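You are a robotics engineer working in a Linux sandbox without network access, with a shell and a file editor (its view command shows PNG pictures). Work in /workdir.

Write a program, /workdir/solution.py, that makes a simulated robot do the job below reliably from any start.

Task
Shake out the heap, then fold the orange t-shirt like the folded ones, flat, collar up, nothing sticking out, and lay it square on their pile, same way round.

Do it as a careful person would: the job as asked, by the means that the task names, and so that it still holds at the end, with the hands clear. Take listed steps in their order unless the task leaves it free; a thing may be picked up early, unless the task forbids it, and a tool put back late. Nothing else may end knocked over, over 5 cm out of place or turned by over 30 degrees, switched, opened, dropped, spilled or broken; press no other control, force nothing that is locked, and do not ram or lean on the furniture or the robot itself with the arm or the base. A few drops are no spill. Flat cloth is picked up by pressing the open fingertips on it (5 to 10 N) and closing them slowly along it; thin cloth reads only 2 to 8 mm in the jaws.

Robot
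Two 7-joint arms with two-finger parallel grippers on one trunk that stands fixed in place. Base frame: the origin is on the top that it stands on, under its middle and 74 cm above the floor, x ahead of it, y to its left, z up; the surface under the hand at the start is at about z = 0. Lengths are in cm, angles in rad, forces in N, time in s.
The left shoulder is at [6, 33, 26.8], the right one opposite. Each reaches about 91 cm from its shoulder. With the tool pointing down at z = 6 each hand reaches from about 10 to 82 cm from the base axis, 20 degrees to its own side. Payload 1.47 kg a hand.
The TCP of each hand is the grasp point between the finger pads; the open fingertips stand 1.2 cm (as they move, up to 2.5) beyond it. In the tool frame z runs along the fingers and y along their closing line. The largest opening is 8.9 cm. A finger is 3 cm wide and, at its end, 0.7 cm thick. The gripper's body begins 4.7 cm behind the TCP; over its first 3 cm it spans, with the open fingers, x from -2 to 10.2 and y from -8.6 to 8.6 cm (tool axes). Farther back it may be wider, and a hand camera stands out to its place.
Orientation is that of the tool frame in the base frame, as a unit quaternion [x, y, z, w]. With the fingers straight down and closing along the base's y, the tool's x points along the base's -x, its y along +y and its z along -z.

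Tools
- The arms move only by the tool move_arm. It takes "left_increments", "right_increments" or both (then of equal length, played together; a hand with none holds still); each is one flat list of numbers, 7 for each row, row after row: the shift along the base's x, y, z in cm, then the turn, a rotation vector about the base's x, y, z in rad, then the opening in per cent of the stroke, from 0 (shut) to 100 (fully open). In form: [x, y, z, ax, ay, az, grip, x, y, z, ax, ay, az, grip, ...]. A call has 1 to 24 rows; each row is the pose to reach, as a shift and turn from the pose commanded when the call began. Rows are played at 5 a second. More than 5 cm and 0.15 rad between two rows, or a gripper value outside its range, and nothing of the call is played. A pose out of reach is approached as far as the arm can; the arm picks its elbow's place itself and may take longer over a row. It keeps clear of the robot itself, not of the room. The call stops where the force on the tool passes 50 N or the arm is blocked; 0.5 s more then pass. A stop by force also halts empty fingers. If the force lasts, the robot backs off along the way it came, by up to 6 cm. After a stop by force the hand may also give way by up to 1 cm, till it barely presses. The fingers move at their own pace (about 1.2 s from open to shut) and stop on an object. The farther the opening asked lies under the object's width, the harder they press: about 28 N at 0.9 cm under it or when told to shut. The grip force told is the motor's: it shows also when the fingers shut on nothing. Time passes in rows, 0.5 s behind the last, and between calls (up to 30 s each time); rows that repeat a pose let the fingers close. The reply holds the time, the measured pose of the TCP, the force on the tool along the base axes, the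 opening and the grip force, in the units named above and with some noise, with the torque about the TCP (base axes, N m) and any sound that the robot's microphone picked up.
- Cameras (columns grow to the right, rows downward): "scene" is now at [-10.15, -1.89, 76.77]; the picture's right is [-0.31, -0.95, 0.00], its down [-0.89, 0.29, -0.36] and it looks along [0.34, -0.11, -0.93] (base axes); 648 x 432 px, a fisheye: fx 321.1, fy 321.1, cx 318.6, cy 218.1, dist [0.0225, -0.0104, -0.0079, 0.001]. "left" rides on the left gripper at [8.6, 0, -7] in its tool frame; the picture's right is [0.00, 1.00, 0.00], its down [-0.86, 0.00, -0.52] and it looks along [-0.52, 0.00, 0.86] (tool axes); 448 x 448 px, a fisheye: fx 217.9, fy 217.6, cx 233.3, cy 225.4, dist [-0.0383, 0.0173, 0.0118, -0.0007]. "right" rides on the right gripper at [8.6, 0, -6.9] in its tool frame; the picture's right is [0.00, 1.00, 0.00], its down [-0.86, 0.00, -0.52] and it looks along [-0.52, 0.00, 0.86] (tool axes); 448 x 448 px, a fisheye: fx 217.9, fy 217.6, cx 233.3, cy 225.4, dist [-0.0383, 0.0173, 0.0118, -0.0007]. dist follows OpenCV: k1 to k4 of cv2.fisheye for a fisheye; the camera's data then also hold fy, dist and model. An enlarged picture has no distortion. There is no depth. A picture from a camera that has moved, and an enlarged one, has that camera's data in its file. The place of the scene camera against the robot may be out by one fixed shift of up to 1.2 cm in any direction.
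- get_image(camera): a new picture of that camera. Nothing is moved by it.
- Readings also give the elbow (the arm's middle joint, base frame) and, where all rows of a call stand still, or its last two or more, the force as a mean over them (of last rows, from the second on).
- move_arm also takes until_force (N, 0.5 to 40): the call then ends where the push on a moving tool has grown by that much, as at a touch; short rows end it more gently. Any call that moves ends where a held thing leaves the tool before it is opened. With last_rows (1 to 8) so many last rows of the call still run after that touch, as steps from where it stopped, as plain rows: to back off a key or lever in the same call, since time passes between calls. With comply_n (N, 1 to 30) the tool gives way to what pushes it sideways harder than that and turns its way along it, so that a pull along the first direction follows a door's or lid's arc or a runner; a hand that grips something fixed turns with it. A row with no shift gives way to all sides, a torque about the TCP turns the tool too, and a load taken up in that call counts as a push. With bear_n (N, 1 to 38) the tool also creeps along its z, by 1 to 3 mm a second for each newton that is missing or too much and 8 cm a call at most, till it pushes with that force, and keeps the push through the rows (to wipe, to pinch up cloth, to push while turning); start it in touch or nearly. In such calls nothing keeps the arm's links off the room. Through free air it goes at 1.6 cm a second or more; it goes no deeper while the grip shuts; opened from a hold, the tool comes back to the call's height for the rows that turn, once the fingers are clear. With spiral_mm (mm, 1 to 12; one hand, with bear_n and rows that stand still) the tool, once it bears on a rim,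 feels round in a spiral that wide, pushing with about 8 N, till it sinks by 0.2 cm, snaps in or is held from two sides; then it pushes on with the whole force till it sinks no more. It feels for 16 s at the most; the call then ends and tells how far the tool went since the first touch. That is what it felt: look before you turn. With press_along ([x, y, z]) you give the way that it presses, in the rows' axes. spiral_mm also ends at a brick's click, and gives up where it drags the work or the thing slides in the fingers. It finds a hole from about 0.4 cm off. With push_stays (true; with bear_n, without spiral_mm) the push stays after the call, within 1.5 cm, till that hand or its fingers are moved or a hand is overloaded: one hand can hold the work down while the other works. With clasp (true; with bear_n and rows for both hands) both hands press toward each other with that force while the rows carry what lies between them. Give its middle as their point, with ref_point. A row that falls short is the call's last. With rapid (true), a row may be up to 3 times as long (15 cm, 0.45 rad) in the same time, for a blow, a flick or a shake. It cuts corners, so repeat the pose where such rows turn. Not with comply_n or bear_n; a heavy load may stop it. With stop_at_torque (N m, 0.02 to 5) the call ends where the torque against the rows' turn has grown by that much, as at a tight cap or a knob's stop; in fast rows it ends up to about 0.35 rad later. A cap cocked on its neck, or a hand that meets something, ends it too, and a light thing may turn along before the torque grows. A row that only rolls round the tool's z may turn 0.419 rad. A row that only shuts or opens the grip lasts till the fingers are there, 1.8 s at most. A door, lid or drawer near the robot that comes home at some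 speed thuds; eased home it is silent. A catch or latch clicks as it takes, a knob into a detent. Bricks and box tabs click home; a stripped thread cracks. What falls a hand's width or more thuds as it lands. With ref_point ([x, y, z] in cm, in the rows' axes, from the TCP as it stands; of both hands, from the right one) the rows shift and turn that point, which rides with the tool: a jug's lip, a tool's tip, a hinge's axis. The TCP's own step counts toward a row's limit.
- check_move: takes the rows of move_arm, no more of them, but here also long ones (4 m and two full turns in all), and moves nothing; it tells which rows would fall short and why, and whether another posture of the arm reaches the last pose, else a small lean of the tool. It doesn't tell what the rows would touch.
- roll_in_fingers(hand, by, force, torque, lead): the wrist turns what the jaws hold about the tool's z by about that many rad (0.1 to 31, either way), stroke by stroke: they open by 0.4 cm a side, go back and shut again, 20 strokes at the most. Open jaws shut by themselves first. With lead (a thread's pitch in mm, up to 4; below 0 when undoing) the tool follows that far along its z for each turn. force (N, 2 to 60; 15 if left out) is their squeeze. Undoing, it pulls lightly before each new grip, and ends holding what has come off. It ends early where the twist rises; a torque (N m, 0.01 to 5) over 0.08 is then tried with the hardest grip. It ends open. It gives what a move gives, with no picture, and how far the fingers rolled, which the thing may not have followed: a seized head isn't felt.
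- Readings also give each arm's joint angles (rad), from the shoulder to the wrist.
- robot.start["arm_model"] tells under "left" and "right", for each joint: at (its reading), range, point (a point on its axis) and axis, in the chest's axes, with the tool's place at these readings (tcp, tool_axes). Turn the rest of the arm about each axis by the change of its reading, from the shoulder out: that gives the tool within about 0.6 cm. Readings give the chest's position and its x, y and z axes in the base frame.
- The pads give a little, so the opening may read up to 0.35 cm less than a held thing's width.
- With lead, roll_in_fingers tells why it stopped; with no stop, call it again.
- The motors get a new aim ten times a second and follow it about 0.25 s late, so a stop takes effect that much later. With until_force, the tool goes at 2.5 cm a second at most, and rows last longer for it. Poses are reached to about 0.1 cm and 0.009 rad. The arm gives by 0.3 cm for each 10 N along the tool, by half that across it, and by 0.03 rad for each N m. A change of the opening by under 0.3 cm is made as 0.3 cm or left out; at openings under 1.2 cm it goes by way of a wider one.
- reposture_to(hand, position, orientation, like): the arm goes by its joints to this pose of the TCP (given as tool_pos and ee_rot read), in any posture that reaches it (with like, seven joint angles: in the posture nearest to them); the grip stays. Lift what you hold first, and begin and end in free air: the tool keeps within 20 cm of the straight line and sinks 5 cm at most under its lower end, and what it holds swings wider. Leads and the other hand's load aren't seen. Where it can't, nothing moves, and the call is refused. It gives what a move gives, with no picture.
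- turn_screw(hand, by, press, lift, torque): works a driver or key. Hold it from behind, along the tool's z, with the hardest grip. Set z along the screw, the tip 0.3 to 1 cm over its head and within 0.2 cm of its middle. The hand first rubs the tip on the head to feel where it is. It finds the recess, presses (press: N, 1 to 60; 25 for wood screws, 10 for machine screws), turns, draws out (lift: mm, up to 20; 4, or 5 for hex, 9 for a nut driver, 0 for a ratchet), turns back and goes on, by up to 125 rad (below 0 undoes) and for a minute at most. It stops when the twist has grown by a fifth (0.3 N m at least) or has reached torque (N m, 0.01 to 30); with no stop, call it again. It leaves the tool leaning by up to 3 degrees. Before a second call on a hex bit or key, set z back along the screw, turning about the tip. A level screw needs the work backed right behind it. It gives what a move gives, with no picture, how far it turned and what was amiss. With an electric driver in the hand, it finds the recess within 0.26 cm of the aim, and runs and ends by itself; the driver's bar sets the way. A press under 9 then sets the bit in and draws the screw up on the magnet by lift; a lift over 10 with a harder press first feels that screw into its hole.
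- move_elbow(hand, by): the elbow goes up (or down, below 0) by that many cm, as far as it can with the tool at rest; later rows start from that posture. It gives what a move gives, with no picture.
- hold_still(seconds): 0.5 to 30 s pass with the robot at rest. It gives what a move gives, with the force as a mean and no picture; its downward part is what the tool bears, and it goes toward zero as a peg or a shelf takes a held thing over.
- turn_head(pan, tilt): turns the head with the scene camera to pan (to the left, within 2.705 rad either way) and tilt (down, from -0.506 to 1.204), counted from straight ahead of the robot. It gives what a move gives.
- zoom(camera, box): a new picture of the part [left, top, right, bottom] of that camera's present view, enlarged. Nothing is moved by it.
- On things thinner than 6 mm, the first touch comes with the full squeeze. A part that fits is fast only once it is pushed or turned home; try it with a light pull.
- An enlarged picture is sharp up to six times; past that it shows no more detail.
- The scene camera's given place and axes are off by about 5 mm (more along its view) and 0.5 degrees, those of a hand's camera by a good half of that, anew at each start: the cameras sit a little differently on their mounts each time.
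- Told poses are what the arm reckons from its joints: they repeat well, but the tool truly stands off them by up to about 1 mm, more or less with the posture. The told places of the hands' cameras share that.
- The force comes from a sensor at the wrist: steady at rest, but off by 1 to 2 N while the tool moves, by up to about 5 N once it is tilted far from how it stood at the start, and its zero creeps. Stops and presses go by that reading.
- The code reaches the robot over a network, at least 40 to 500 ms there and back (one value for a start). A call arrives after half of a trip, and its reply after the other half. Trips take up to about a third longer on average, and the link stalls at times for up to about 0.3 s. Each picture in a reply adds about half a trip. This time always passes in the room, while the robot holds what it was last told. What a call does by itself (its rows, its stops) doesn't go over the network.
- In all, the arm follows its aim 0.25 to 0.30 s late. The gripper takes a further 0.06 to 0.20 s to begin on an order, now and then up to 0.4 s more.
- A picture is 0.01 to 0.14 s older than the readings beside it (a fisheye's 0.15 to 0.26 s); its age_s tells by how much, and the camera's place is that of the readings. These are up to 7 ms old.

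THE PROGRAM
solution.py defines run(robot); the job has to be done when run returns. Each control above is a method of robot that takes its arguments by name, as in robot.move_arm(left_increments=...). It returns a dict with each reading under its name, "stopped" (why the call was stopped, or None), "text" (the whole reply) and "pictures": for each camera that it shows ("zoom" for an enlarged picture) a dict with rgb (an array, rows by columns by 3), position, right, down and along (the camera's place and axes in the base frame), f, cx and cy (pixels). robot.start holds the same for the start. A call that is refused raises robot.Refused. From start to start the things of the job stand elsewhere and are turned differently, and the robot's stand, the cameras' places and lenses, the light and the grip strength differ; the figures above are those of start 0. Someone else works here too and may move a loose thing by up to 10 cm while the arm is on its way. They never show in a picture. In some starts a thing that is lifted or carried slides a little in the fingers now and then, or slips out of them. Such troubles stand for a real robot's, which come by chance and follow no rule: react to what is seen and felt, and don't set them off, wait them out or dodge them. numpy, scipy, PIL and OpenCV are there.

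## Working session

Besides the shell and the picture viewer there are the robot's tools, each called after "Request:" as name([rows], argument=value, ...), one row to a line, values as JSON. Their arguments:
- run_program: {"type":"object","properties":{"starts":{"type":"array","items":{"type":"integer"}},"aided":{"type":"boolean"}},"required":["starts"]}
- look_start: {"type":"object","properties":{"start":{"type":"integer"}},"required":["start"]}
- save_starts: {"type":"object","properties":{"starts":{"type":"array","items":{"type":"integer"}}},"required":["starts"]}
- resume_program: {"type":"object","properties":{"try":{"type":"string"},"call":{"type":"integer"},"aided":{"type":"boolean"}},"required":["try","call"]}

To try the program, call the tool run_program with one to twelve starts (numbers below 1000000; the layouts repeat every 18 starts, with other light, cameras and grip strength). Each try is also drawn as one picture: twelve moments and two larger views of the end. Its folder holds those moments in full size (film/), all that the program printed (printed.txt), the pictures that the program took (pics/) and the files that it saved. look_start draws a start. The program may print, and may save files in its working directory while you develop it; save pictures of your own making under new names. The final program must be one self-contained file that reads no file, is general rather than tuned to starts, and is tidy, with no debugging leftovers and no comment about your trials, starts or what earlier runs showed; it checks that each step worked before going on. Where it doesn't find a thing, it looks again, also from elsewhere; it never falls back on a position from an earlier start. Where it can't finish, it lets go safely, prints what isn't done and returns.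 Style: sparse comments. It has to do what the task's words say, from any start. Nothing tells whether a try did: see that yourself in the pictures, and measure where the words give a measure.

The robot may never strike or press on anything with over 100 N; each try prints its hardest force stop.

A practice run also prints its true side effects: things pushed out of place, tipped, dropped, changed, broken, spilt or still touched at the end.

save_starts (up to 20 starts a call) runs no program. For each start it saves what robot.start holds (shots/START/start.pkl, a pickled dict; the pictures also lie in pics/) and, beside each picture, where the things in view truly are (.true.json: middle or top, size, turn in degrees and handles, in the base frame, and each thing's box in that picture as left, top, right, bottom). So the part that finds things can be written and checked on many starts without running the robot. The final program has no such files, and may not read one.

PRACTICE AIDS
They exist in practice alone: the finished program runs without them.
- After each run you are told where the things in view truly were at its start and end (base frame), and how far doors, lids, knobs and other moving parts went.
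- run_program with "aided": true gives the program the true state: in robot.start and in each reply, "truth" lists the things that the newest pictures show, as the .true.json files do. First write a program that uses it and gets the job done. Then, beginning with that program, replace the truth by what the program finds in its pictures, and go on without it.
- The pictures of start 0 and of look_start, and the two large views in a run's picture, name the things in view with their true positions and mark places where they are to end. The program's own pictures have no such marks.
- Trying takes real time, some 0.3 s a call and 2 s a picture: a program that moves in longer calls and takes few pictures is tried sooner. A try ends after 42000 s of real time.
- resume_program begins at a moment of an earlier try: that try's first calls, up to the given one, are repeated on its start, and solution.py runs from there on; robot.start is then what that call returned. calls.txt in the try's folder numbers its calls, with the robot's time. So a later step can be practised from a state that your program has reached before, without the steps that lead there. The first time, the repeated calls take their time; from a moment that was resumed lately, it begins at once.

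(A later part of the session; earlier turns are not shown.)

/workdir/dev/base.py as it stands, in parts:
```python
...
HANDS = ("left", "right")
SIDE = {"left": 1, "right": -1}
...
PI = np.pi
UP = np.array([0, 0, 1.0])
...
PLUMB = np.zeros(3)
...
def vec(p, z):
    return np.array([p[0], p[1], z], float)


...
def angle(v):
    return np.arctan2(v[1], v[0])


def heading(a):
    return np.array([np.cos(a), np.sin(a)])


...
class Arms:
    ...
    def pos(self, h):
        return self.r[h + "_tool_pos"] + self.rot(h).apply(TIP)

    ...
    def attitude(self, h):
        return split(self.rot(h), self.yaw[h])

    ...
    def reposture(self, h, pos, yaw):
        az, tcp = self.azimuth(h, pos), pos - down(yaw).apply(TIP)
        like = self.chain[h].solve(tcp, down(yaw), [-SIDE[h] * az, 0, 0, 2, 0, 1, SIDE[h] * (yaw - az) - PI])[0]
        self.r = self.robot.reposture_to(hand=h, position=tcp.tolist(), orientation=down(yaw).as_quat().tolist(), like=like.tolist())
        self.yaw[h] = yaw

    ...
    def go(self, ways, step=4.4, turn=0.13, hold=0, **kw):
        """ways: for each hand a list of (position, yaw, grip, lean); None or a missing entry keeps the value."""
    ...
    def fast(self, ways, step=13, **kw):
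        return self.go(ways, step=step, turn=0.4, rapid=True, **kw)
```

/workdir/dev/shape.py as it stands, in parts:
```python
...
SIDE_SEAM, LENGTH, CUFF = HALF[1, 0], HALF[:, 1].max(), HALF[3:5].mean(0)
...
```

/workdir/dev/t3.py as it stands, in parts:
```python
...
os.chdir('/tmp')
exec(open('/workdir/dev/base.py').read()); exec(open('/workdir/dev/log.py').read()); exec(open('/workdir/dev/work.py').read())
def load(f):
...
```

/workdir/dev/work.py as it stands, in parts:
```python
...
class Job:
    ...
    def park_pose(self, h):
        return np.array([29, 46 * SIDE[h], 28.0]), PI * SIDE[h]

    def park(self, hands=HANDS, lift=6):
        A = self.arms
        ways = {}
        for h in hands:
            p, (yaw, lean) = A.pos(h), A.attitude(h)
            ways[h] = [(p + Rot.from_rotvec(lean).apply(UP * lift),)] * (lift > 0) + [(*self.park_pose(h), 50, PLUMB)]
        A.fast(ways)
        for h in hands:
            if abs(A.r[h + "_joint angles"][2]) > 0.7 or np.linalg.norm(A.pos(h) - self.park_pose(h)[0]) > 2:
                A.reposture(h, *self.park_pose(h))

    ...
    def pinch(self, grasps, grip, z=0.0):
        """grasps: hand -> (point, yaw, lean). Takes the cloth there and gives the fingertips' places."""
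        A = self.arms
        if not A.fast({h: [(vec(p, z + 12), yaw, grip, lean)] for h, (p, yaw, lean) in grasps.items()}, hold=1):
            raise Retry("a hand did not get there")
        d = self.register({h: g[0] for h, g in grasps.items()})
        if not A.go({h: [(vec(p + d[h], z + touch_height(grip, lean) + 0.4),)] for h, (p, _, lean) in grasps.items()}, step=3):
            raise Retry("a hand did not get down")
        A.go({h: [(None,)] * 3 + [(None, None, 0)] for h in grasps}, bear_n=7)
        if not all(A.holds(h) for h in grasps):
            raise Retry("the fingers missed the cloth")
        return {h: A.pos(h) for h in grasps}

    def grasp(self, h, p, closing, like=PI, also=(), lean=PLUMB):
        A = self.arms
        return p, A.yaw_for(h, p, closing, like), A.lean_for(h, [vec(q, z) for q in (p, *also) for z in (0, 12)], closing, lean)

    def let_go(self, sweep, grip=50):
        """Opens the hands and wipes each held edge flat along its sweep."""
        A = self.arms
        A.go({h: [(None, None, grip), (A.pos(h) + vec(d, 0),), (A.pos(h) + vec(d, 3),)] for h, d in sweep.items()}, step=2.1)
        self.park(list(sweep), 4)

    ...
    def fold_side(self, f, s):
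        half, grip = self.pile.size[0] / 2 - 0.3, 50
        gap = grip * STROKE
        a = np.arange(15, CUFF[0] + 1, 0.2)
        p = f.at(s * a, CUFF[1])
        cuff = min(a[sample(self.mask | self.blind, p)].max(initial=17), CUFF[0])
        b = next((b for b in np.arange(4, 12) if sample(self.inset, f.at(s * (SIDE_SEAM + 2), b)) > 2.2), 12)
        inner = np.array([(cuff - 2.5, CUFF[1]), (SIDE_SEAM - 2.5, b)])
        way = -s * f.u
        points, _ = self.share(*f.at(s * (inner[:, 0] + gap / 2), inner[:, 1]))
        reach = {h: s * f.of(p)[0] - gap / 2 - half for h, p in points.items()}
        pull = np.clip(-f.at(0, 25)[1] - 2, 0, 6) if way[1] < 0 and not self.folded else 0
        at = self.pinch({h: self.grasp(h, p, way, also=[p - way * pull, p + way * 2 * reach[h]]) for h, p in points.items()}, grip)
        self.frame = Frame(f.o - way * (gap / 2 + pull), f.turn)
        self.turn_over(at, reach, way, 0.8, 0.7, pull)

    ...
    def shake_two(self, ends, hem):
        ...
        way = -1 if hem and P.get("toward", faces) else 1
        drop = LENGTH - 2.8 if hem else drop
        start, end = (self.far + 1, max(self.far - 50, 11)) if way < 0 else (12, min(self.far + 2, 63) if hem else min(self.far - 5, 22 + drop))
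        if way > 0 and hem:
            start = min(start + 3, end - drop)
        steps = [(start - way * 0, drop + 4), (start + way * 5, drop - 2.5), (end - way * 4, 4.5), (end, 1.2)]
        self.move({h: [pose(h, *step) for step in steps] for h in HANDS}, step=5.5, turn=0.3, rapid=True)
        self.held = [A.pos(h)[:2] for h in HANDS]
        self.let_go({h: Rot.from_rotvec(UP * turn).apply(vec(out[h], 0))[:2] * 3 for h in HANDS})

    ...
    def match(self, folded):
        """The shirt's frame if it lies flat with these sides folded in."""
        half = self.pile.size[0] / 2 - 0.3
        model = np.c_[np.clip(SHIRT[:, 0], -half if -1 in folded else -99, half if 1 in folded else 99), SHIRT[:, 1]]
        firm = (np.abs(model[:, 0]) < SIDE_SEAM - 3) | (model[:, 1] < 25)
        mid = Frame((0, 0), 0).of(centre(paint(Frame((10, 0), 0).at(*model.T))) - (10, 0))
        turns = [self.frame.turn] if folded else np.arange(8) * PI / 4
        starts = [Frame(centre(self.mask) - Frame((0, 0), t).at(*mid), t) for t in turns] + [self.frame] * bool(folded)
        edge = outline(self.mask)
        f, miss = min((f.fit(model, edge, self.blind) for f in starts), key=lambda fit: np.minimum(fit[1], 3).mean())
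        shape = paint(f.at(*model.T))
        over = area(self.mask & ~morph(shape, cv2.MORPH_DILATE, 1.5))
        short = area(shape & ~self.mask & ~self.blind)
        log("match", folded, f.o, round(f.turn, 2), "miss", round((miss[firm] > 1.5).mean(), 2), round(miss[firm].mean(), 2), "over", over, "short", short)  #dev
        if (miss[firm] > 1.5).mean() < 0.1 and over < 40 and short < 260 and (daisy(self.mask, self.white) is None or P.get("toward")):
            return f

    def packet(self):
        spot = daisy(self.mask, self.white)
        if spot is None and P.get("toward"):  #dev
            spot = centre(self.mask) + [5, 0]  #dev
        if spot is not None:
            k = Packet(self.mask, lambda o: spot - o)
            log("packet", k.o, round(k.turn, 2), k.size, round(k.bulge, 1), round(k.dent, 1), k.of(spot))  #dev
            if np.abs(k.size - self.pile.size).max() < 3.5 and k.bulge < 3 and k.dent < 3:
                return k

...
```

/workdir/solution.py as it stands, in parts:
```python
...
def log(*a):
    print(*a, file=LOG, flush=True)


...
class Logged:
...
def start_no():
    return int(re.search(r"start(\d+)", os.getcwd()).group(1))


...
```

View /workdir/pics/m.png

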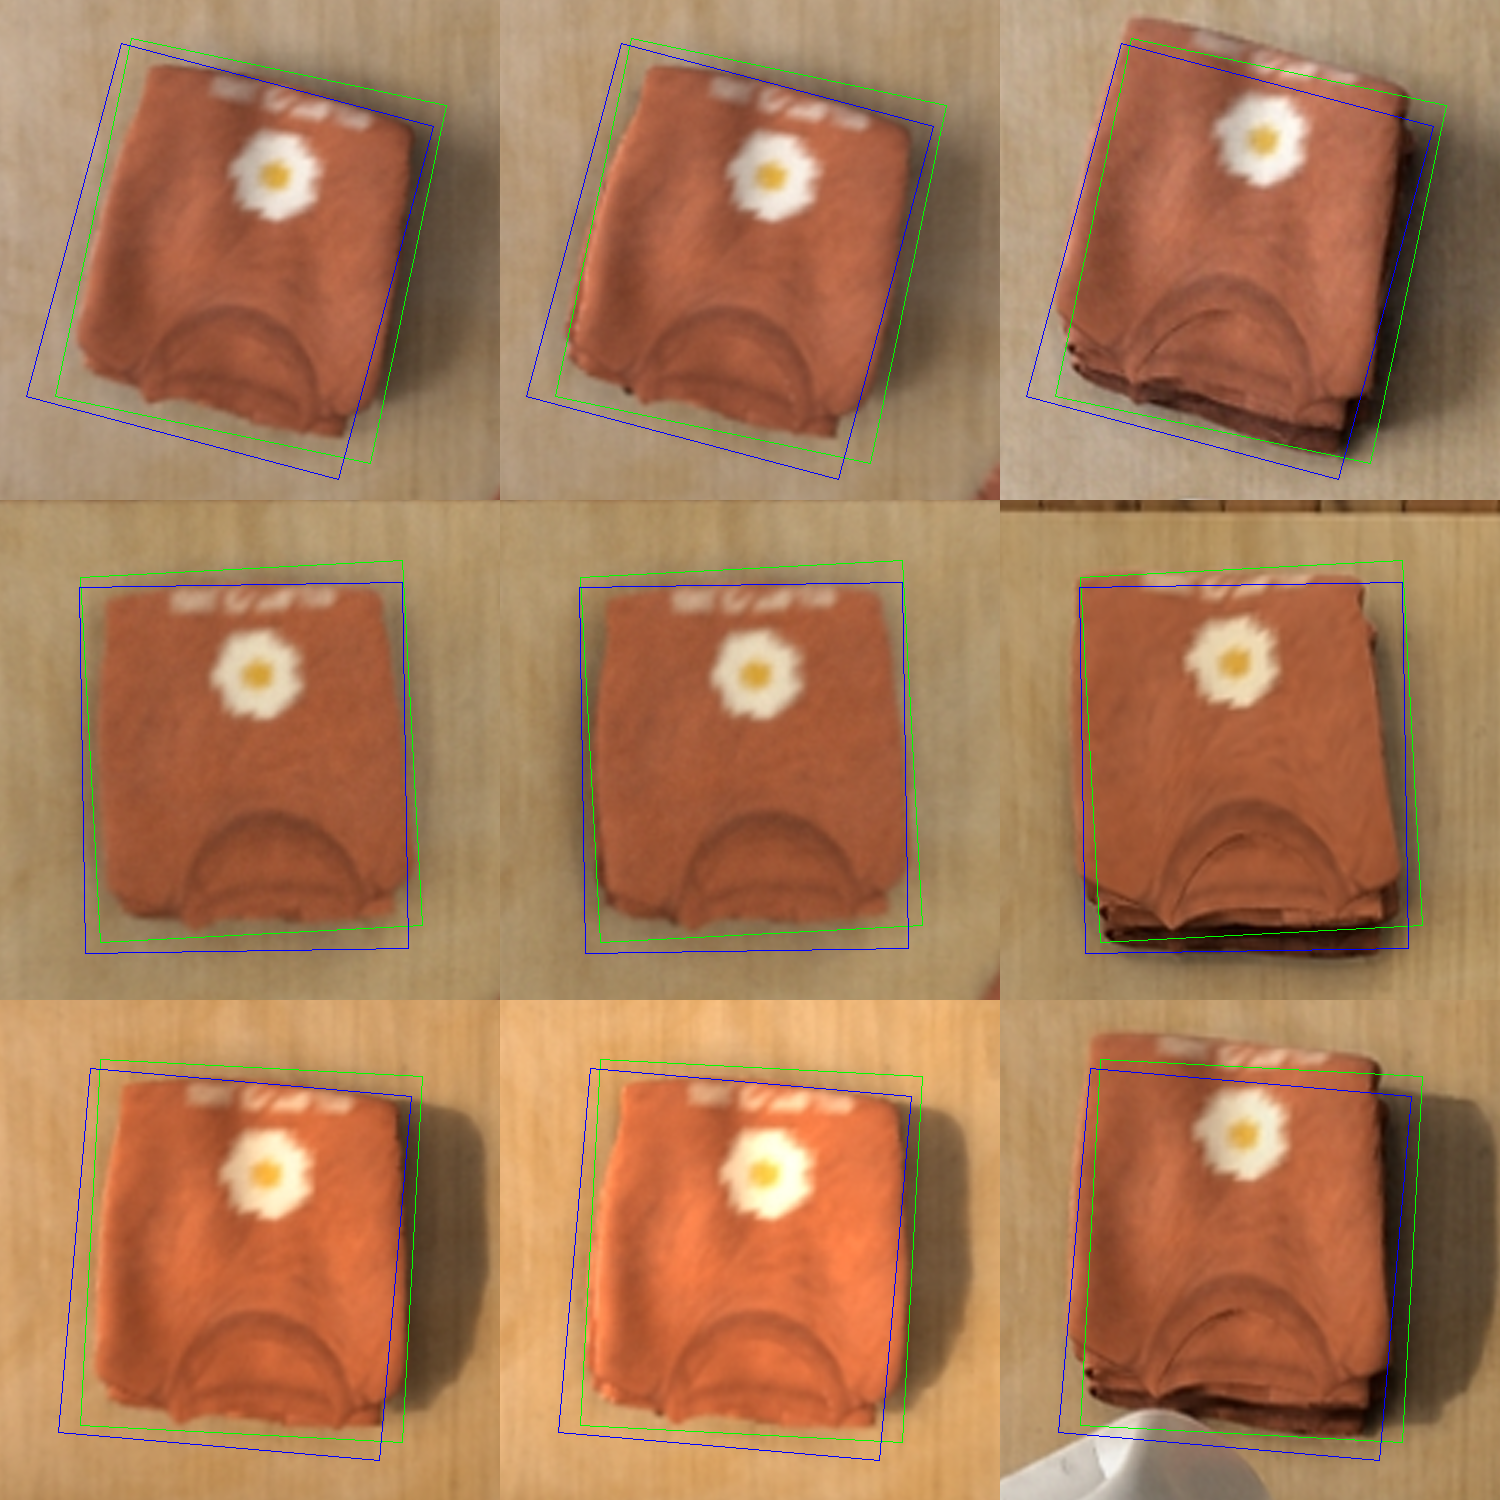

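```bash
cd /workdir; for s in 2 3 5 9 12 13 15; do echo "-- $s"; grep -E "^(look|packet|P |truth|fit)" runs/007_start$s/log.txt | cut -c1-260 | tail -8; done; grep -n "half" dev/work_old.py dev/exp1.py | head -20; grep -A3 "== fold_half" runs/008_start36/log.txt runs/008_start52/log.txt runs/008_start44/log.txt | cut -c1-420
```

```text
-- 2
look start 1980 {'top_z': 0.7, 'own_corners': [[64.1, 14.2, 0.2], [62.5, -22.2, 0.2], [23.5, -29.7, 0.3], [25.9, 25.1, 0.3]], 'lies_open': 1.0, 'neck': [15.0, -1.9, 0.2]}
fit [63.61773822 -2.76178502] 3.0996930258588007 0.17861152082018233
look side 1498 {'top_z': 3.2, 'own_corners': [[63.3, 0.5, 1.6], [63.4, -20.7, 0.2], [24.5, -28.8, 0.2], [26.1, -1.2, 3.2]], 'lies_open': 0.8, 'neck': [15.8, -1.0, 0.2]}
fit [63.99316377 -2.5569264 ] 3.111876753799011 0.1951651145226477 [(2, np.float64(-18.1), np.float64(10.1)), (15, np.float64(-18.3), np.float64(10.3)), (30, np.float64(-24.0), np.float64(10.3)), (45, np.float64(-19.6), np.float64(10.8))]
look side 1011 {'top_z': 3.3, 'own_corners': [[63.9, -1.9, 1.6], [63.8, -7.7, 1.7], [26.4, -2.9, 3.3], [26.6, -7.0, 1.4]], 'lies_open': 0.54, 'neck': [16.5, -2.2, 0.2]}
fit [64.74141608 -4.48774975] 3.0831204084858888 0.17953198245482968 [(2, np.float64(-10.1), np.float64(10.0)), (15, np.float64(-10.2), np.float64(10.3)), (30, np.float64(-10.1), np.float64(10.1)), (45, np.float64(-10.4), np.float64(10.5))]
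look half 534 {'top_z': 4.8, 'own_corners': [[34.4, -12.7, 3.1], [19.8, -5.4, 1.9], [27.2, -3.4, 3.0], [27.4, -7.8, 1.2]], 'lies_open': 0.29, 'neck': [17.9, -2.7, 0.2]}
look spun 522 {'top_z': 4.4, 'own_corners': [[23.3, 4.0, 3.2], [38.8, 2.3, 1.1], [32.8, -2.6, 2.8], [30.8, 1.9, 1.0]], 'lies_open': 0.29, 'neck': [41.6, 1.5, 0.2]}
-- 3
look start 1972 {'top_z': 0.7, 'own_corners': [[63.2, 15.8, 0.2], [62.9, -20.7, 0.3], [24.2, -29.5, 0.3], [24.7, 25.4, 0.3]], 'lies_open': 1.0, 'neck': [14.7, -2.0, 0.2]}
fit [64.08410627 -0.82787981] 3.1521735082870412 0.17262940964137907
look side 1487 {'top_z': 3.0, 'own_corners': [[63.1, 6.8, 2.7], [64.3, -17.0, 0.2], [25.8, -27.3, 0.2], [25.9, 5.0, 1.1]], 'lies_open': 0.79, 'neck': [15.6, 0.0, 0.2]}
fit [64.20473733  1.37536537] 3.187574099830577 0.2124226848916041 [(2, np.float64(-18.1), np.float64(10.2)), (15, np.float64(-18.3), np.float64(10.4)), (30, np.float64(-24.0), np.float64(10.1)), (45, np.float64(-19.2), np.float64(10.3))]
look side 996 {'top_z': 3.3, 'own_corners': [[63.7, 4.4, 2.7], [62.6, -8.5, 2.6], [26.2, -6.9, 1.2], [26.0, 4.2, 1.1]], 'lies_open': 0.54, 'neck': [16.1, -1.9, 0.2]}
fit [64.45059123 -0.20092078] 3.183861415555247 0.2818336890569417 [(2, np.float64(-8.6), np.float64(9.9)), (15, np.float64(-10.0), np.float64(10.3)), (30, np.float64(-10.2), np.float64(10.1)), (45, np.float64(-10.5), np.float64(10.3))]
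look half 553 {'top_z': 5.9, 'own_corners': [[61.7, 3.6, 2.7], [61.6, -5.8, 2.1], [51.7, -5.0, 1.2], [40.8, -5.9, 4.7]], 'lies_open': 0.3, 'neck': [48.9, -13.1, 0.2]}
look spun 599 {'top_z': 4.7, 'own_corners': [[43.6, -17.3, 2.6], [39.5, -10.2, 1.5], [45.5, -3.8, 1.6], [55.6, 0.8, 4.3]], 'lies_open': 0.31, 'neck': [43.8, 4.5, 0.3]}
-- 5
look start 1994 {'top_z': 0.7, 'own_corners': [[61.1, 16.0, 0.2], [61.4, -20.5, 0.3], [22.8, -29.9, 0.3], [22.4, 24.9, 0.3]], 'lies_open': 1.0, 'neck': [12.9, -2.6, 0.2]}
fit [61.99648984 -2.56666818] 3.138606901593882 0.21397633716759537
look side 1423 {'top_z': 3.0, 'own_corners': [[61.0, 3.9, 2.2], [61.4, -19.0, 0.2], [23.5, -28.2, 0.1], [23.2, -0.9, 2.7]], 'lies_open': 0.75, 'neck': [13.4, -1.1, 0.2]}
fit [61.59810763 -1.27866513] 3.1334683917833406 0.19939413694062066 [(2, np.float64(-18.1), np.float64(7.7)), (15, np.float64(-18.3), np.float64(8.8)), (30, np.float64(-24.0), np.float64(8.8)), (45, np.float64(-19.1), np.float64(9.3))]
look side 972 {'top_z': 4.7, 'own_corners': [[61.0, 3.0, 3.4], [61.4, -5.4, 2.4], [25.8, -2.4, 4.5], [23.9, -0.5, 2.2]], 'lies_open': 0.52, 'neck': [13.9, -2.2, 0.2]}
fit [62.6324672  -1.52533482] 3.1560956471442747 0.4137444618929408 [(2, np.float64(-8.9), np.float64(9.8)), (15, np.float64(-9.8), np.float64(10.2)), (30, np.float64(-9.9), np.float64(9.8)), (45, np.float64(-9.4), np.float64(10.0))]
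look half 480 {'top_z': 5.4, 'own_corners': [[59.8, 1.5, 1.7], [60.0, -5.5, 1.7], [50.6, -6.0, 1.7], [49.9, 4.7, 0.9]], 'lies_open': 0.26, 'neck': [56.1, -2.0, 3.4]}
look spun 477 {'top_z': 3.8, 'own_corners': [[41.2, -10.4, 1.6], [37.2, -4.1, 1.7], [45.7, 0.6, 1.7], [51.0, -8.2, 0.8]], 'lies_open': 0.27, 'neck': [38.2, -6.2, 0.8]}
-- 9
look start 1974 {'top_z': 0.7, 'own_corners': [[63.0, 11.9, 0.2], [60.9, -24.5, 0.3], [21.7, -31.4, 0.3], [24.9, 23.4, 0.3]], 'lies_open': 1.0, 'neck': [13.6, -3.5, 0.2]}
fit [63.26585533 -6.54747374] 3.08186004806796 0.1759106324126444
look side 1456 {'top_z': 3.5, 'own_corners': [[62.7, 2.5, 0.6], [58.7, -23.5, 0.2], [20.8, -27.8, 0.1], [31.0, 1.0, 2.7]], 'lies_open': 0.77, 'neck': [14.1, 0.5, 0.2]}
fit [60.36911907 -3.40514225] 3.0099648624084168 0.33338284404758095 [(2, np.float64(-18.4), np.float64(10.3)), (15, np.float64(-18.3), np.float64(10.3)), (30, np.float64(-24.1), np.float64(9.9)), (45, np.float64(-18.9), np.float64(9.3))]
look side 1039 {'top_z': 3.7, 'own_corners': [[63.3, 3.9, 0.6], [60.2, -14.9, 0.6], [30.8, -0.9, 3.3], [31.8, 4.4, 1.5]], 'lies_open': 0.56, 'neck': [14.8, 2.6, 0.2]}
fit [62.90887741 -3.83813175] 2.997889705637774 0.661043036261494 [(2, np.float64(-13.3), np.float64(10.2)), (15, np.float64(-12.0), np.float64(10.7)), (30, np.float64(-10.4), np.float64(10.0)), (45, np.float64(-9.8), np.float64(9.2))]
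look half 553 {'top_z': 3.7, 'own_corners': [[62.3, 6.1, 0.6], [59.4, -14.1, 0.7], [43.1, -5.1, 0.5], [43.7, 2.2, 0.5]], 'lies_open': 0.3, 'neck': [58.3, -4.3, 0.8]}
look spun 566 {'top_z': 3.8, 'own_corners': [[46.4, -19.3, 0.6], [32.3, -3.6, 0.7], [50.2, 2.4, 0.5], [55.0, -2.4, 0.5]], 'lies_open': 0.31, 'neck': [40.2, -9.0, 0.6]}
-- 12
look start 1989 {'top_z': 0.7, 'own_corners': [[61.8, 16.6, 0.2], [63.1, -19.9, 0.3], [24.8, -30.4, 0.3], [22.9, 24.4, 0.3]], 'lies_open': 1.0, 'neck': [14.1, -3.3, 0.2]}
fit [64.13797847 -1.92013538] 3.168967729188801 0.20636620691261598
look side 1490 {'top_z': 3.4, 'own_corners': [[61.4, 6.8, 1.7], [63.8, -17.3, 0.2], [25.7, -29.0, 0.2], [24.2, 0.1, 2.0]], 'lies_open': 0.79, 'neck': [14.6, -2.1, 0.2]}
fit [62.81030965  0.44623606] 3.1964401380789234 0.2154851331877274 [(2, np.float64(-18.2), np.float64(10.7)), (15, np.float64(-18.3), np.float64(10.2)), (30, np.float64(-24.0), np.float64(9.7)), (45, np.float64(-19.5), np.float64(10.3))]
look side 1005 {'top_z': 4.7, 'own_corners': [[61.8, 5.7, 1.8], [63.1, -10.4, 0.7], [32.9, -4.8, 3.3], [24.7, -1.0, 2.0]], 'lies_open': 0.53, 'neck': [15.1, -3.0, 0.2]}
fit [63.48509632 -0.39995613] 3.1834650322734004 0.5088923783361067 [(2, np.float64(-11.4), np.float64(10.9)), (15, np.float64(-10.6), np.float64(10.4)), (30, np.float64(-9.8), np.float64(9.8)), (45, np.float64(-8.8), np.float64(9.9))]
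look half 522 {'top_z': 3.7, 'own_corners': [[59.2, 7.5, 1.3], [62.1, -9.7, 0.7], [42.9, -7.6, 0.9], [44.0, 2.2, 1.4]], 'lies_open': 0.28, 'neck': [59.5, 0.6, 0.6]}
-- 13
look start 1962 {'top_z': 0.7, 'own_corners': [[62.8, 12.0, 0.2], [60.6, -24.5, 0.3], [21.4, -31.3, 0.3], [24.8, 23.5, 0.3]], 'lies_open': 1.0, 'neck': [13.4, -3.3, 0.2]}
fit [62.07430931 -5.94524447] 3.09003559947967 0.17090656984261599
look side 1462 {'top_z': 2.2, 'own_corners': [[61.8, 0.5, 1.8], [60.6, -20.4, 0.2], [21.7, -27.0, 0.2], [24.8, -5.5, 1.7]], 'lies_open': 0.79, 'neck': [13.9, 1.1, 0.2]}
fit [62.06129517 -2.12535373] 3.0805917979020325 0.23835046574909657 [(2, np.float64(-18.2), np.float64(9.5)), (15, np.float64(-18.3), np.float64(9.8)), (30, np.float64(-24.0), np.float64(9.9)), (45, np.float64(-19.0), np.float64(9.9))]
look side 987 {'top_z': 2.5, 'own_corners': [[61.9, 0.5, 1.8], [61.4, -5.7, 1.7], [25.2, 6.1, 2.1], [25.6, -4.6, 1.5]], 'lies_open': 0.53, 'neck': [14.3, 0.5, 0.2]}
fit [62.4412847  -2.46769621] 3.07605042300538 0.27494087338521117 [(2, np.float64(-9.7), np.float64(10.0)), (15, np.float64(-10.1), np.float64(10.1)), (30, np.float64(-10.1), np.float64(10.1)), (45, np.float64(-10.1), np.float64(9.9))]
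look half 492 {'top_z': 3.4, 'own_corners': [[60.0, 1.2, 1.7], [59.2, -6.1, 1.2], [48.0, -5.6, 1.0], [48.5, -6.2, 1.8]], 'lies_open': 0.27, 'neck': [59.1, -2.2, 0.7]}
-- 15
look start 1987 {'top_z': 0.7, 'own_corners': [[61.3, 15.6, 0.2], [61.5, -20.8, 0.3], [22.8, -30.2, 0.3], [22.6, 24.7, 0.3]], 'lies_open': 1.0, 'neck': [13.0, -2.8, 0.2]}
fit [62.22656208 -1.77291101] 3.1543182009957285 0.19744751065633606
look side 1459 {'top_z': 2.8, 'own_corners': [[61.0, 4.2, 1.9], [61.5, -18.6, 0.2], [23.2, -27.7, 0.2], [23.8, 2.1, 1.9]], 'lies_open': 0.78, 'neck': [13.5, -0.3, 0.2]}
fit [61.72846459 -0.59222219] 3.151619491602207 0.1904875687547669 [(2, np.float64(-18.2), np.float64(10.4)), (15, np.float64(-18.3), np.float64(9.9)), (30, np.float64(-23.9), np.float64(9.3)), (45, np.float64(-19.0), np.float64(9.5))]
look side 977 {'top_z': 5.1, 'own_corners': [[61.7, 1.6, 1.9], [59.0, -12.1, 2.1], [24.7, -5.2, 3.5], [24.3, 0.7, 1.3]], 'lies_open': 0.53, 'neck': [14.0, -1.7, 0.2]}
fit [62.1446112  -2.81033414] 3.1046499660152524 0.4409155363254476 [(2, np.float64(-10.7), np.float64(10.6)), (15, np.float64(-10.2), np.float64(10.1)), (30, np.float64(-9.9), np.float64(9.1)), (45, np.float64(-10.3), np.float64(8.8))]
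look half 500 {'top_z': 4.5, 'own_corners': [[60.2, 1.1, 1.3], [57.5, -11.1, 1.7], [44.7, -9.9, 0.9], [45.4, 3.3, 0.9]], 'lies_open': 0.27, 'neck': [58.9, -3.8, 0.6]}
dev/exp1.py:18:def flat(J, grip, depth, sweep, half, carry, tilt, b_hem):
dev/exp1.py:44:    b_in = 45.2 if half == "X" else 4.0
dev/exp1.py:45:    way = -f.v if half == "X" else f.v
dev/exp1.py:52:    J.look("half")
dev/exp1.py:76:        out = -v if half == "X" else v
runs/008_start36/log.txt:== fold_half
runs/008_start36/log.txt-#24 safe:move_arm t=49.4 (+3.6, real 14/188) | l [14.1, 15.8, 18.5] F[0, 0, 0] o5.41 g0 j3=0.7 | r [18.0, -26.1, 21.6] F[0, 0, 0] o5.47 g0 j3=0.3 right hand out of reach, approached as far as the arm can: row 3 (row 3: the arm would meet the robot's body; short by 8.4 cm and 0.297 rad)
runs/008_start36/log.txt-RETRY a hand did not get there
runs/008_start36/log.txt-#25 safe:move_arm t=50.8 (+1.4, real 6/194) | l [14.1, 15.8, 18.5] F[0, 0, 0] o4.4 g0 j3=0.7 | r [18.0, -26.1, 21.6] F[0, 0, 0] o4.4 g0 j3=0.3 
--
runs/008_start52/log.txt:== fold_half
runs/008_start52/log.txt-#24 safe:move_arm t=49.8 (+3.5, real 13/190) | l [17.2, 24.8, 20.9] F[0, 0, 0] o5.33 g0 j3=0.2 | r [17.1, -24.3, 22.0] F[0, 0, 0] o5.28 g0 j3=0.2 right hand out of reach, approached as far as the arm can: row 3 (row 3: the arm would meet the robot's body; short by 3.4 cm and 0.122 rad)
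runs/008_start52/log.txt-RETRY a hand did not get there
runs/008_start52/log.txt-#25 safe:move_arm t=51.0 (+1.2, real 5/196) | l [17.2, 24.8, 20.9] F[0, 0, -1] o4.39 g0 j3=0.2 | r [17.1, -24.3, 22.0] F[0, 0, 0] o4.49 g0 j3=0.2 
--
runs/008_start44/log.txt:== fold_half
runs/008_start44/log.txt-#24 safe:move_arm t=48.2 (+3.4, real 11/179) | l [11.9, 7.7, 14.4] F[0, 0, 0] o5.8 g0 j3=1.1 | r [10.8, -8.3, 14.5] F[-1, 0, 0] o5.8 g0 j3=1.0 
runs/008_start44/log.txt-#25 safe:move_arm t=50.7 (+2.5, real 9/188) | l [11.9, 7.6, 5.6] F[0, 0, 0] o5.8 g0 j3=1.1 | r [10.8, -8.3, 5.6] F[0, 0, 0] o5.83 g0 j3=1.0 
runs/008_start44/log.txt-#26 safe:move_arm t=53.2 (+2.5, real 9/197) | l [12.0, 7.6, 5.6] F[0, 0, 0] o0.0 g21 j3=1.1 | r [10.8, -8.3, 5.6] F[0, 0, 0] o0.0 g23 j3=1.0 
```

```bash
cd /workdir; python3 - <<'E'
import re
s=open('dev/work.py').read()
s=s.replace('''            ways[h] = [(p + Rot.from_rotvec(lean).apply(UP * lift),)] * (lift > 0) + [(*self.park_pose(h), 50, PLUMB)]
        A.fast(ways)''','''            p = p + Rot.from_rotvec(lean).apply(UP * lift)
            ways[h] = [(p,)] * (lift > 0) + [(self.gate(p),)] * tight + [(*self.park_pose(h), 50, PLUMB)]
        A.fast(ways)''')
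s=s.replace('''        ways = {}
        for h in hands:
            p, (yaw, lean) = A.pos(h), A.attitude(h)''','''        ways, tight = {}, any(A.pos(h)[0] < 18 for h in hands)
        for h in hands:
            p, (yaw, lean) = A.pos(h), A.attitude(h)''')
s=s.replace('''    def park(self, hands=HANDS, lift=6):''','''    def gate(self, p):
        """A way point that keeps a hand off its own arm's base."""
        return np.array([max(p[0], 24), p[1], max(p[2], 14)])

    def park(self, hands=HANDS, lift=6):''')
s=s.replace('''        if not A.fast({h: [(vec(p, z + 12), yaw, grip, lean)] for h, (p, yaw, lean) in grasps.items()}, hold=1):''','''        tight = any(p[0] < 18 for p, _, _ in grasps.values())
        if not A.fast({h: [(self.gate(vec(p, z + 12)), yaw, grip, lean)] * tight + [(vec(p, z + 12), yaw, grip, lean)] for h, (p, yaw, lean) in grasps.items()}, hold=1):''')
s=s.replace('''        self.let_go({h: Rot.from_rotvec(UP * turn).apply(vec(out[h], 0))[:2] * 3 for h in HANDS})''','''        jaws = {h: heading(angle(out[h]) + turn) for h in HANDS}
        self.let_go({h: 3 * d * np.sign(d @ (way, 0.7 * SIDE[h])) for h, d in jaws.items()})''')
s=s.replace("half, grip = self.pile.size[0] / 2 - 0.3, 50","half, grip = self.pile.size[0] / 2, 50")
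s=s.replace("        half = self.pile.size[0] / 2 - 0.3\n","        half = self.pile.size[0] / 2\n")
s=s.replace("if np.abs(k.size - self.pile.size).max() < 3.5 and","if np.abs(k.size - (self.pile.size[0], LENGTH / 2 - 1)).max() < 3.5 and")
open('dev/work.py','w').write(s)
E
cat > dev/probe.py <<'E'


def run(robot):
    J = Job(Logged(robot))
    A = J.arms
    y = {0: -2, 1: -5, 2: -8}[start_no() % 3]
    for h in HANDS:
        A.reposture(h, *J.park_pose(h))
    for x in (10, 9, 8, 7):
        g = {h: J.grasp(h, np.array([x, y + 8 * SIDE[h]]), heading(PI), 1.6 * PI) for h in HANDS}
        ok = A.fast({h: [(J.gate(vec(p, 12)), yaw, 65, lean), (vec(p, 12), yaw, 65, lean)] for h, (p, yaw, lean) in g.items()})
        ok2 = ok and A.go({h: [(vec(p, 2),)] for h, (p, yaw, lean) in g.items()})
        log("x", x, "y", y, ok, ok2)
        A.go({h: [(A.pos(h) + 8 * UP,)] for h in HANDS})
    J.park()
E
cat dev/base.py dev/log.py dev/shape.py dev/work.py dev/probe.py > solution.py; python3 -c "import solution"
```

```text
(no output)
```

Request:
run_program(starts=[18,34,23], aided=true)

```text
start 18: the program ran to its end; ended at 31 s after 15 calls; force stops 0; side effects: none; picture: runs/010_start18/film.png
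truly, at the start (base frame, cm): orange t-shirt middle [31.7, -3.8, 0.2], its own corners (two of the hem, then the upper outer ends) [[57.4, 14.8, 0.2], [57.9, -21.7, 0.3], [19.4, -31.5, 0.3], [18.6, 23.4, 0.3]], the middle of its top edge [9.3, -4.2, 0.2], 100% lying open; folded orange t-shirt middle [45.2, 37.6, 3.1], turned 78.0 degrees; folded orange t-shirt middle [44.5, 39.0, 1.0], turned 75.0 degrees
truly, at the end (base frame, cm): orange t-shirt middle [31.7, -3.8, 0.2], its own corners (two of the hem, then the upper outer ends) [[57.4, 14.8, 0.2], [57.9, -21.7, 0.3], [19.4, -31.5, 0.3], [18.6, 23.4, 0.3]], the middle of its top edge [9.3, -4.2, 0.2], 100% lying open; folded orange t-shirt middle [45.2, 37.6, 3.1], turned 78.0 degrees; folded orange t-shirt middle [44.5, 39.0, 1.0], turned 75.0 degrees

start 34: the program ran to its end; ended at 26 s after 15 calls; force stops 0; side effects: none; picture: runs/010_start34/film.png
truly, at the start (base frame, cm): orange t-shirt middle [30.7, -0.2, 0.2], its own corners (two of the hem, then the upper outer ends) [[59.2, 13.8, 0.2], [53.5, -22.2, 0.3], [13.9, -25.3, 0.3], [22.4, 28.9, 0.3]], the middle of its top edge [8.6, 3.3, 0.2], 100% lying open; folded orange t-shirt middle [42.9, 41.7, 3.1], turned 91.0 degrees; folded orange t-shirt middle [41.9, 42.4, 1.0], turned 89.0 degrees
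truly, at the end (base frame, cm): orange t-shirt middle [30.7, -0.2, 0.2], its own corners (two of the hem, then the upper outer ends) [[59.2, 13.8, 0.2], [53.5, -22.2, 0.3], [13.9, -25.3, 0.3], [22.4, 28.9, 0.3]], the middle of its top edge [8.6, 3.3, 0.2], 100% lying open; folded orange t-shirt middle [42.9, 41.7, 3.1], turned 91.0 degrees; folded orange t-shirt middle [41.9, 42.4, 1.0], turned 89.0 degrees

start 23: the program ran to its end; ended at 32 s after 16 calls; force stops 0; side effects: none; picture: runs/010_start23/film.png
truly, at the start (base frame, cm): orange t-shirt middle [35.3, -2.4, 0.2], its own corners (two of the hem, then the upper outer ends) [[61.1, 16.0, 0.2], [61.4, -20.5, 0.3], [22.8, -29.9, 0.3], [22.4, 24.9, 0.3]], the middle of its top edge [12.9, -2.6, 0.2], 100% lying open; folded orange t-shirt middle [47.3, 39.7, 3.1], turned 93.0 degrees; folded orange t-shirt middle [46.2, 40.2, 1.0], turned 91.0 degrees
truly, at the end (base frame, cm): orange t-shirt middle [35.3, -2.4, 0.2], its own corners (two of the hem, then the upper outer ends) [[61.1, 16.0, 0.2], [61.4, -20.5, 0.3], [22.8, -29.9, 0.3], [22.4, 24.9, 0.3]], the middle of its top edge [12.9, -2.6, 0.2], 100% lying open; folded orange t-shirt middle [47.3, 39.7, 3.1], turned 93.0 degrees; folded orange t-shirt middle [46.2, 40.2, 1.0], turned 91.0 degrees
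```

```bash
cd /workdir; for s in 18 34 23; do grep -E "^x |reach|body" runs/010_start$s/log.txt | sed 's/F\[[^]]*\]//g' | cut -c1-330; done
```

```text
x 10 y -2 True True
x 9 y -2 True True
x 8 y -2 True True
x 7 y -2 True True
x 10 y -5 True True
#7 run:move_arm t=14.6 (+1.3, real 4/44) | l [9.0, 3.0, 6.2]  o5.76 g0 j3=1.4 | r [9.0, -12.8, 4.6]  o5.76 g0 j3=0.7 left hand out of reach, approached as far as the arm can: row 3 (row 3: the arm would meet the robot's body; short by 1.8 cm and 0.0 rad)
x 9 y -5 True True
#10 run:move_arm t=18.4 (+1.3, real 5/56) | l [7.9, 3.0, 7.2]  o5.76 g0 j3=1.4 | r [7.9, -12.8, 4.5]  o5.76 g0 j3=0.7 left hand out of reach, approached as far as the arm can: row 3 (row 3: the arm would meet the robot's body; short by 2.8 cm and 0.0 rad)
x 8 y -5 True False
#13 run:move_arm t=22.5 (+1.5, real 5/68) | l [6.9, 2.9, 7.8]  o5.76 g0 j3=1.4 | r [6.9, -12.7, 4.5]  o5.76 g0 j3=0.6 left hand out of reach, approached as far as the arm can: row 3 (row 3: the arm would meet the robot's body; short by 3.3 cm and 0.0 rad)
x 7 y -5 True False
#4 run:move_arm t=12.0 (+2.0, real 6/39) | l [10.0, 0.0, 5.1]  o5.77 g0 j3=1.5 | r [9.9, -15.5, 4.6]  o5.8 g0 j3=0.7 left hand out of reach, approached as far as the arm can: row 3 (row 3: the arm would meet the robot's body; short by 0.6 cm and 0.0 rad)
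x 10 y -8 True True
#7 run:move_arm t=17.1 (+1.6, real 5/55) | l [8.9, 0.0, 7.5]  o5.77 g0 j3=1.4 | r [8.9, -15.5, 4.4]  o5.8 g0 j3=0.6 left hand out of reach, approached as far as the arm can: row 3 (row 3: the arm would meet the robot's body; short by 3.0 cm and 0.0 rad)
x 9 y -8 True False
#10 run:move_arm t=21.0 (+1.2, real 5/69) | l [8.0, 0.0, 10.9]  o5.77 g0 j3=1.3 | r [8.0, -15.5, 7.8]  o5.8 g0 j3=0.6 left hand out of reach, approached as far as the arm can: row 2 (row 2: the arm would meet the robot's body; short by 3.0 cm and 0.0 rad)
x 8 y -8 True False
#13 run:move_arm t=25.0 (+0.9, real 4/87) | l [7.0, -0.0, 14.2]  o5.77 g0 j3=1.2 | r [7.0, -15.5, 11.1]  o5.8 g0 j3=0.6 left hand out of reach, approached as far as the arm can: row 1 (row 1: the arm would meet the robot's body; short by 3.0 cm and 0.0 rad)
x 7 y -8 True False
```

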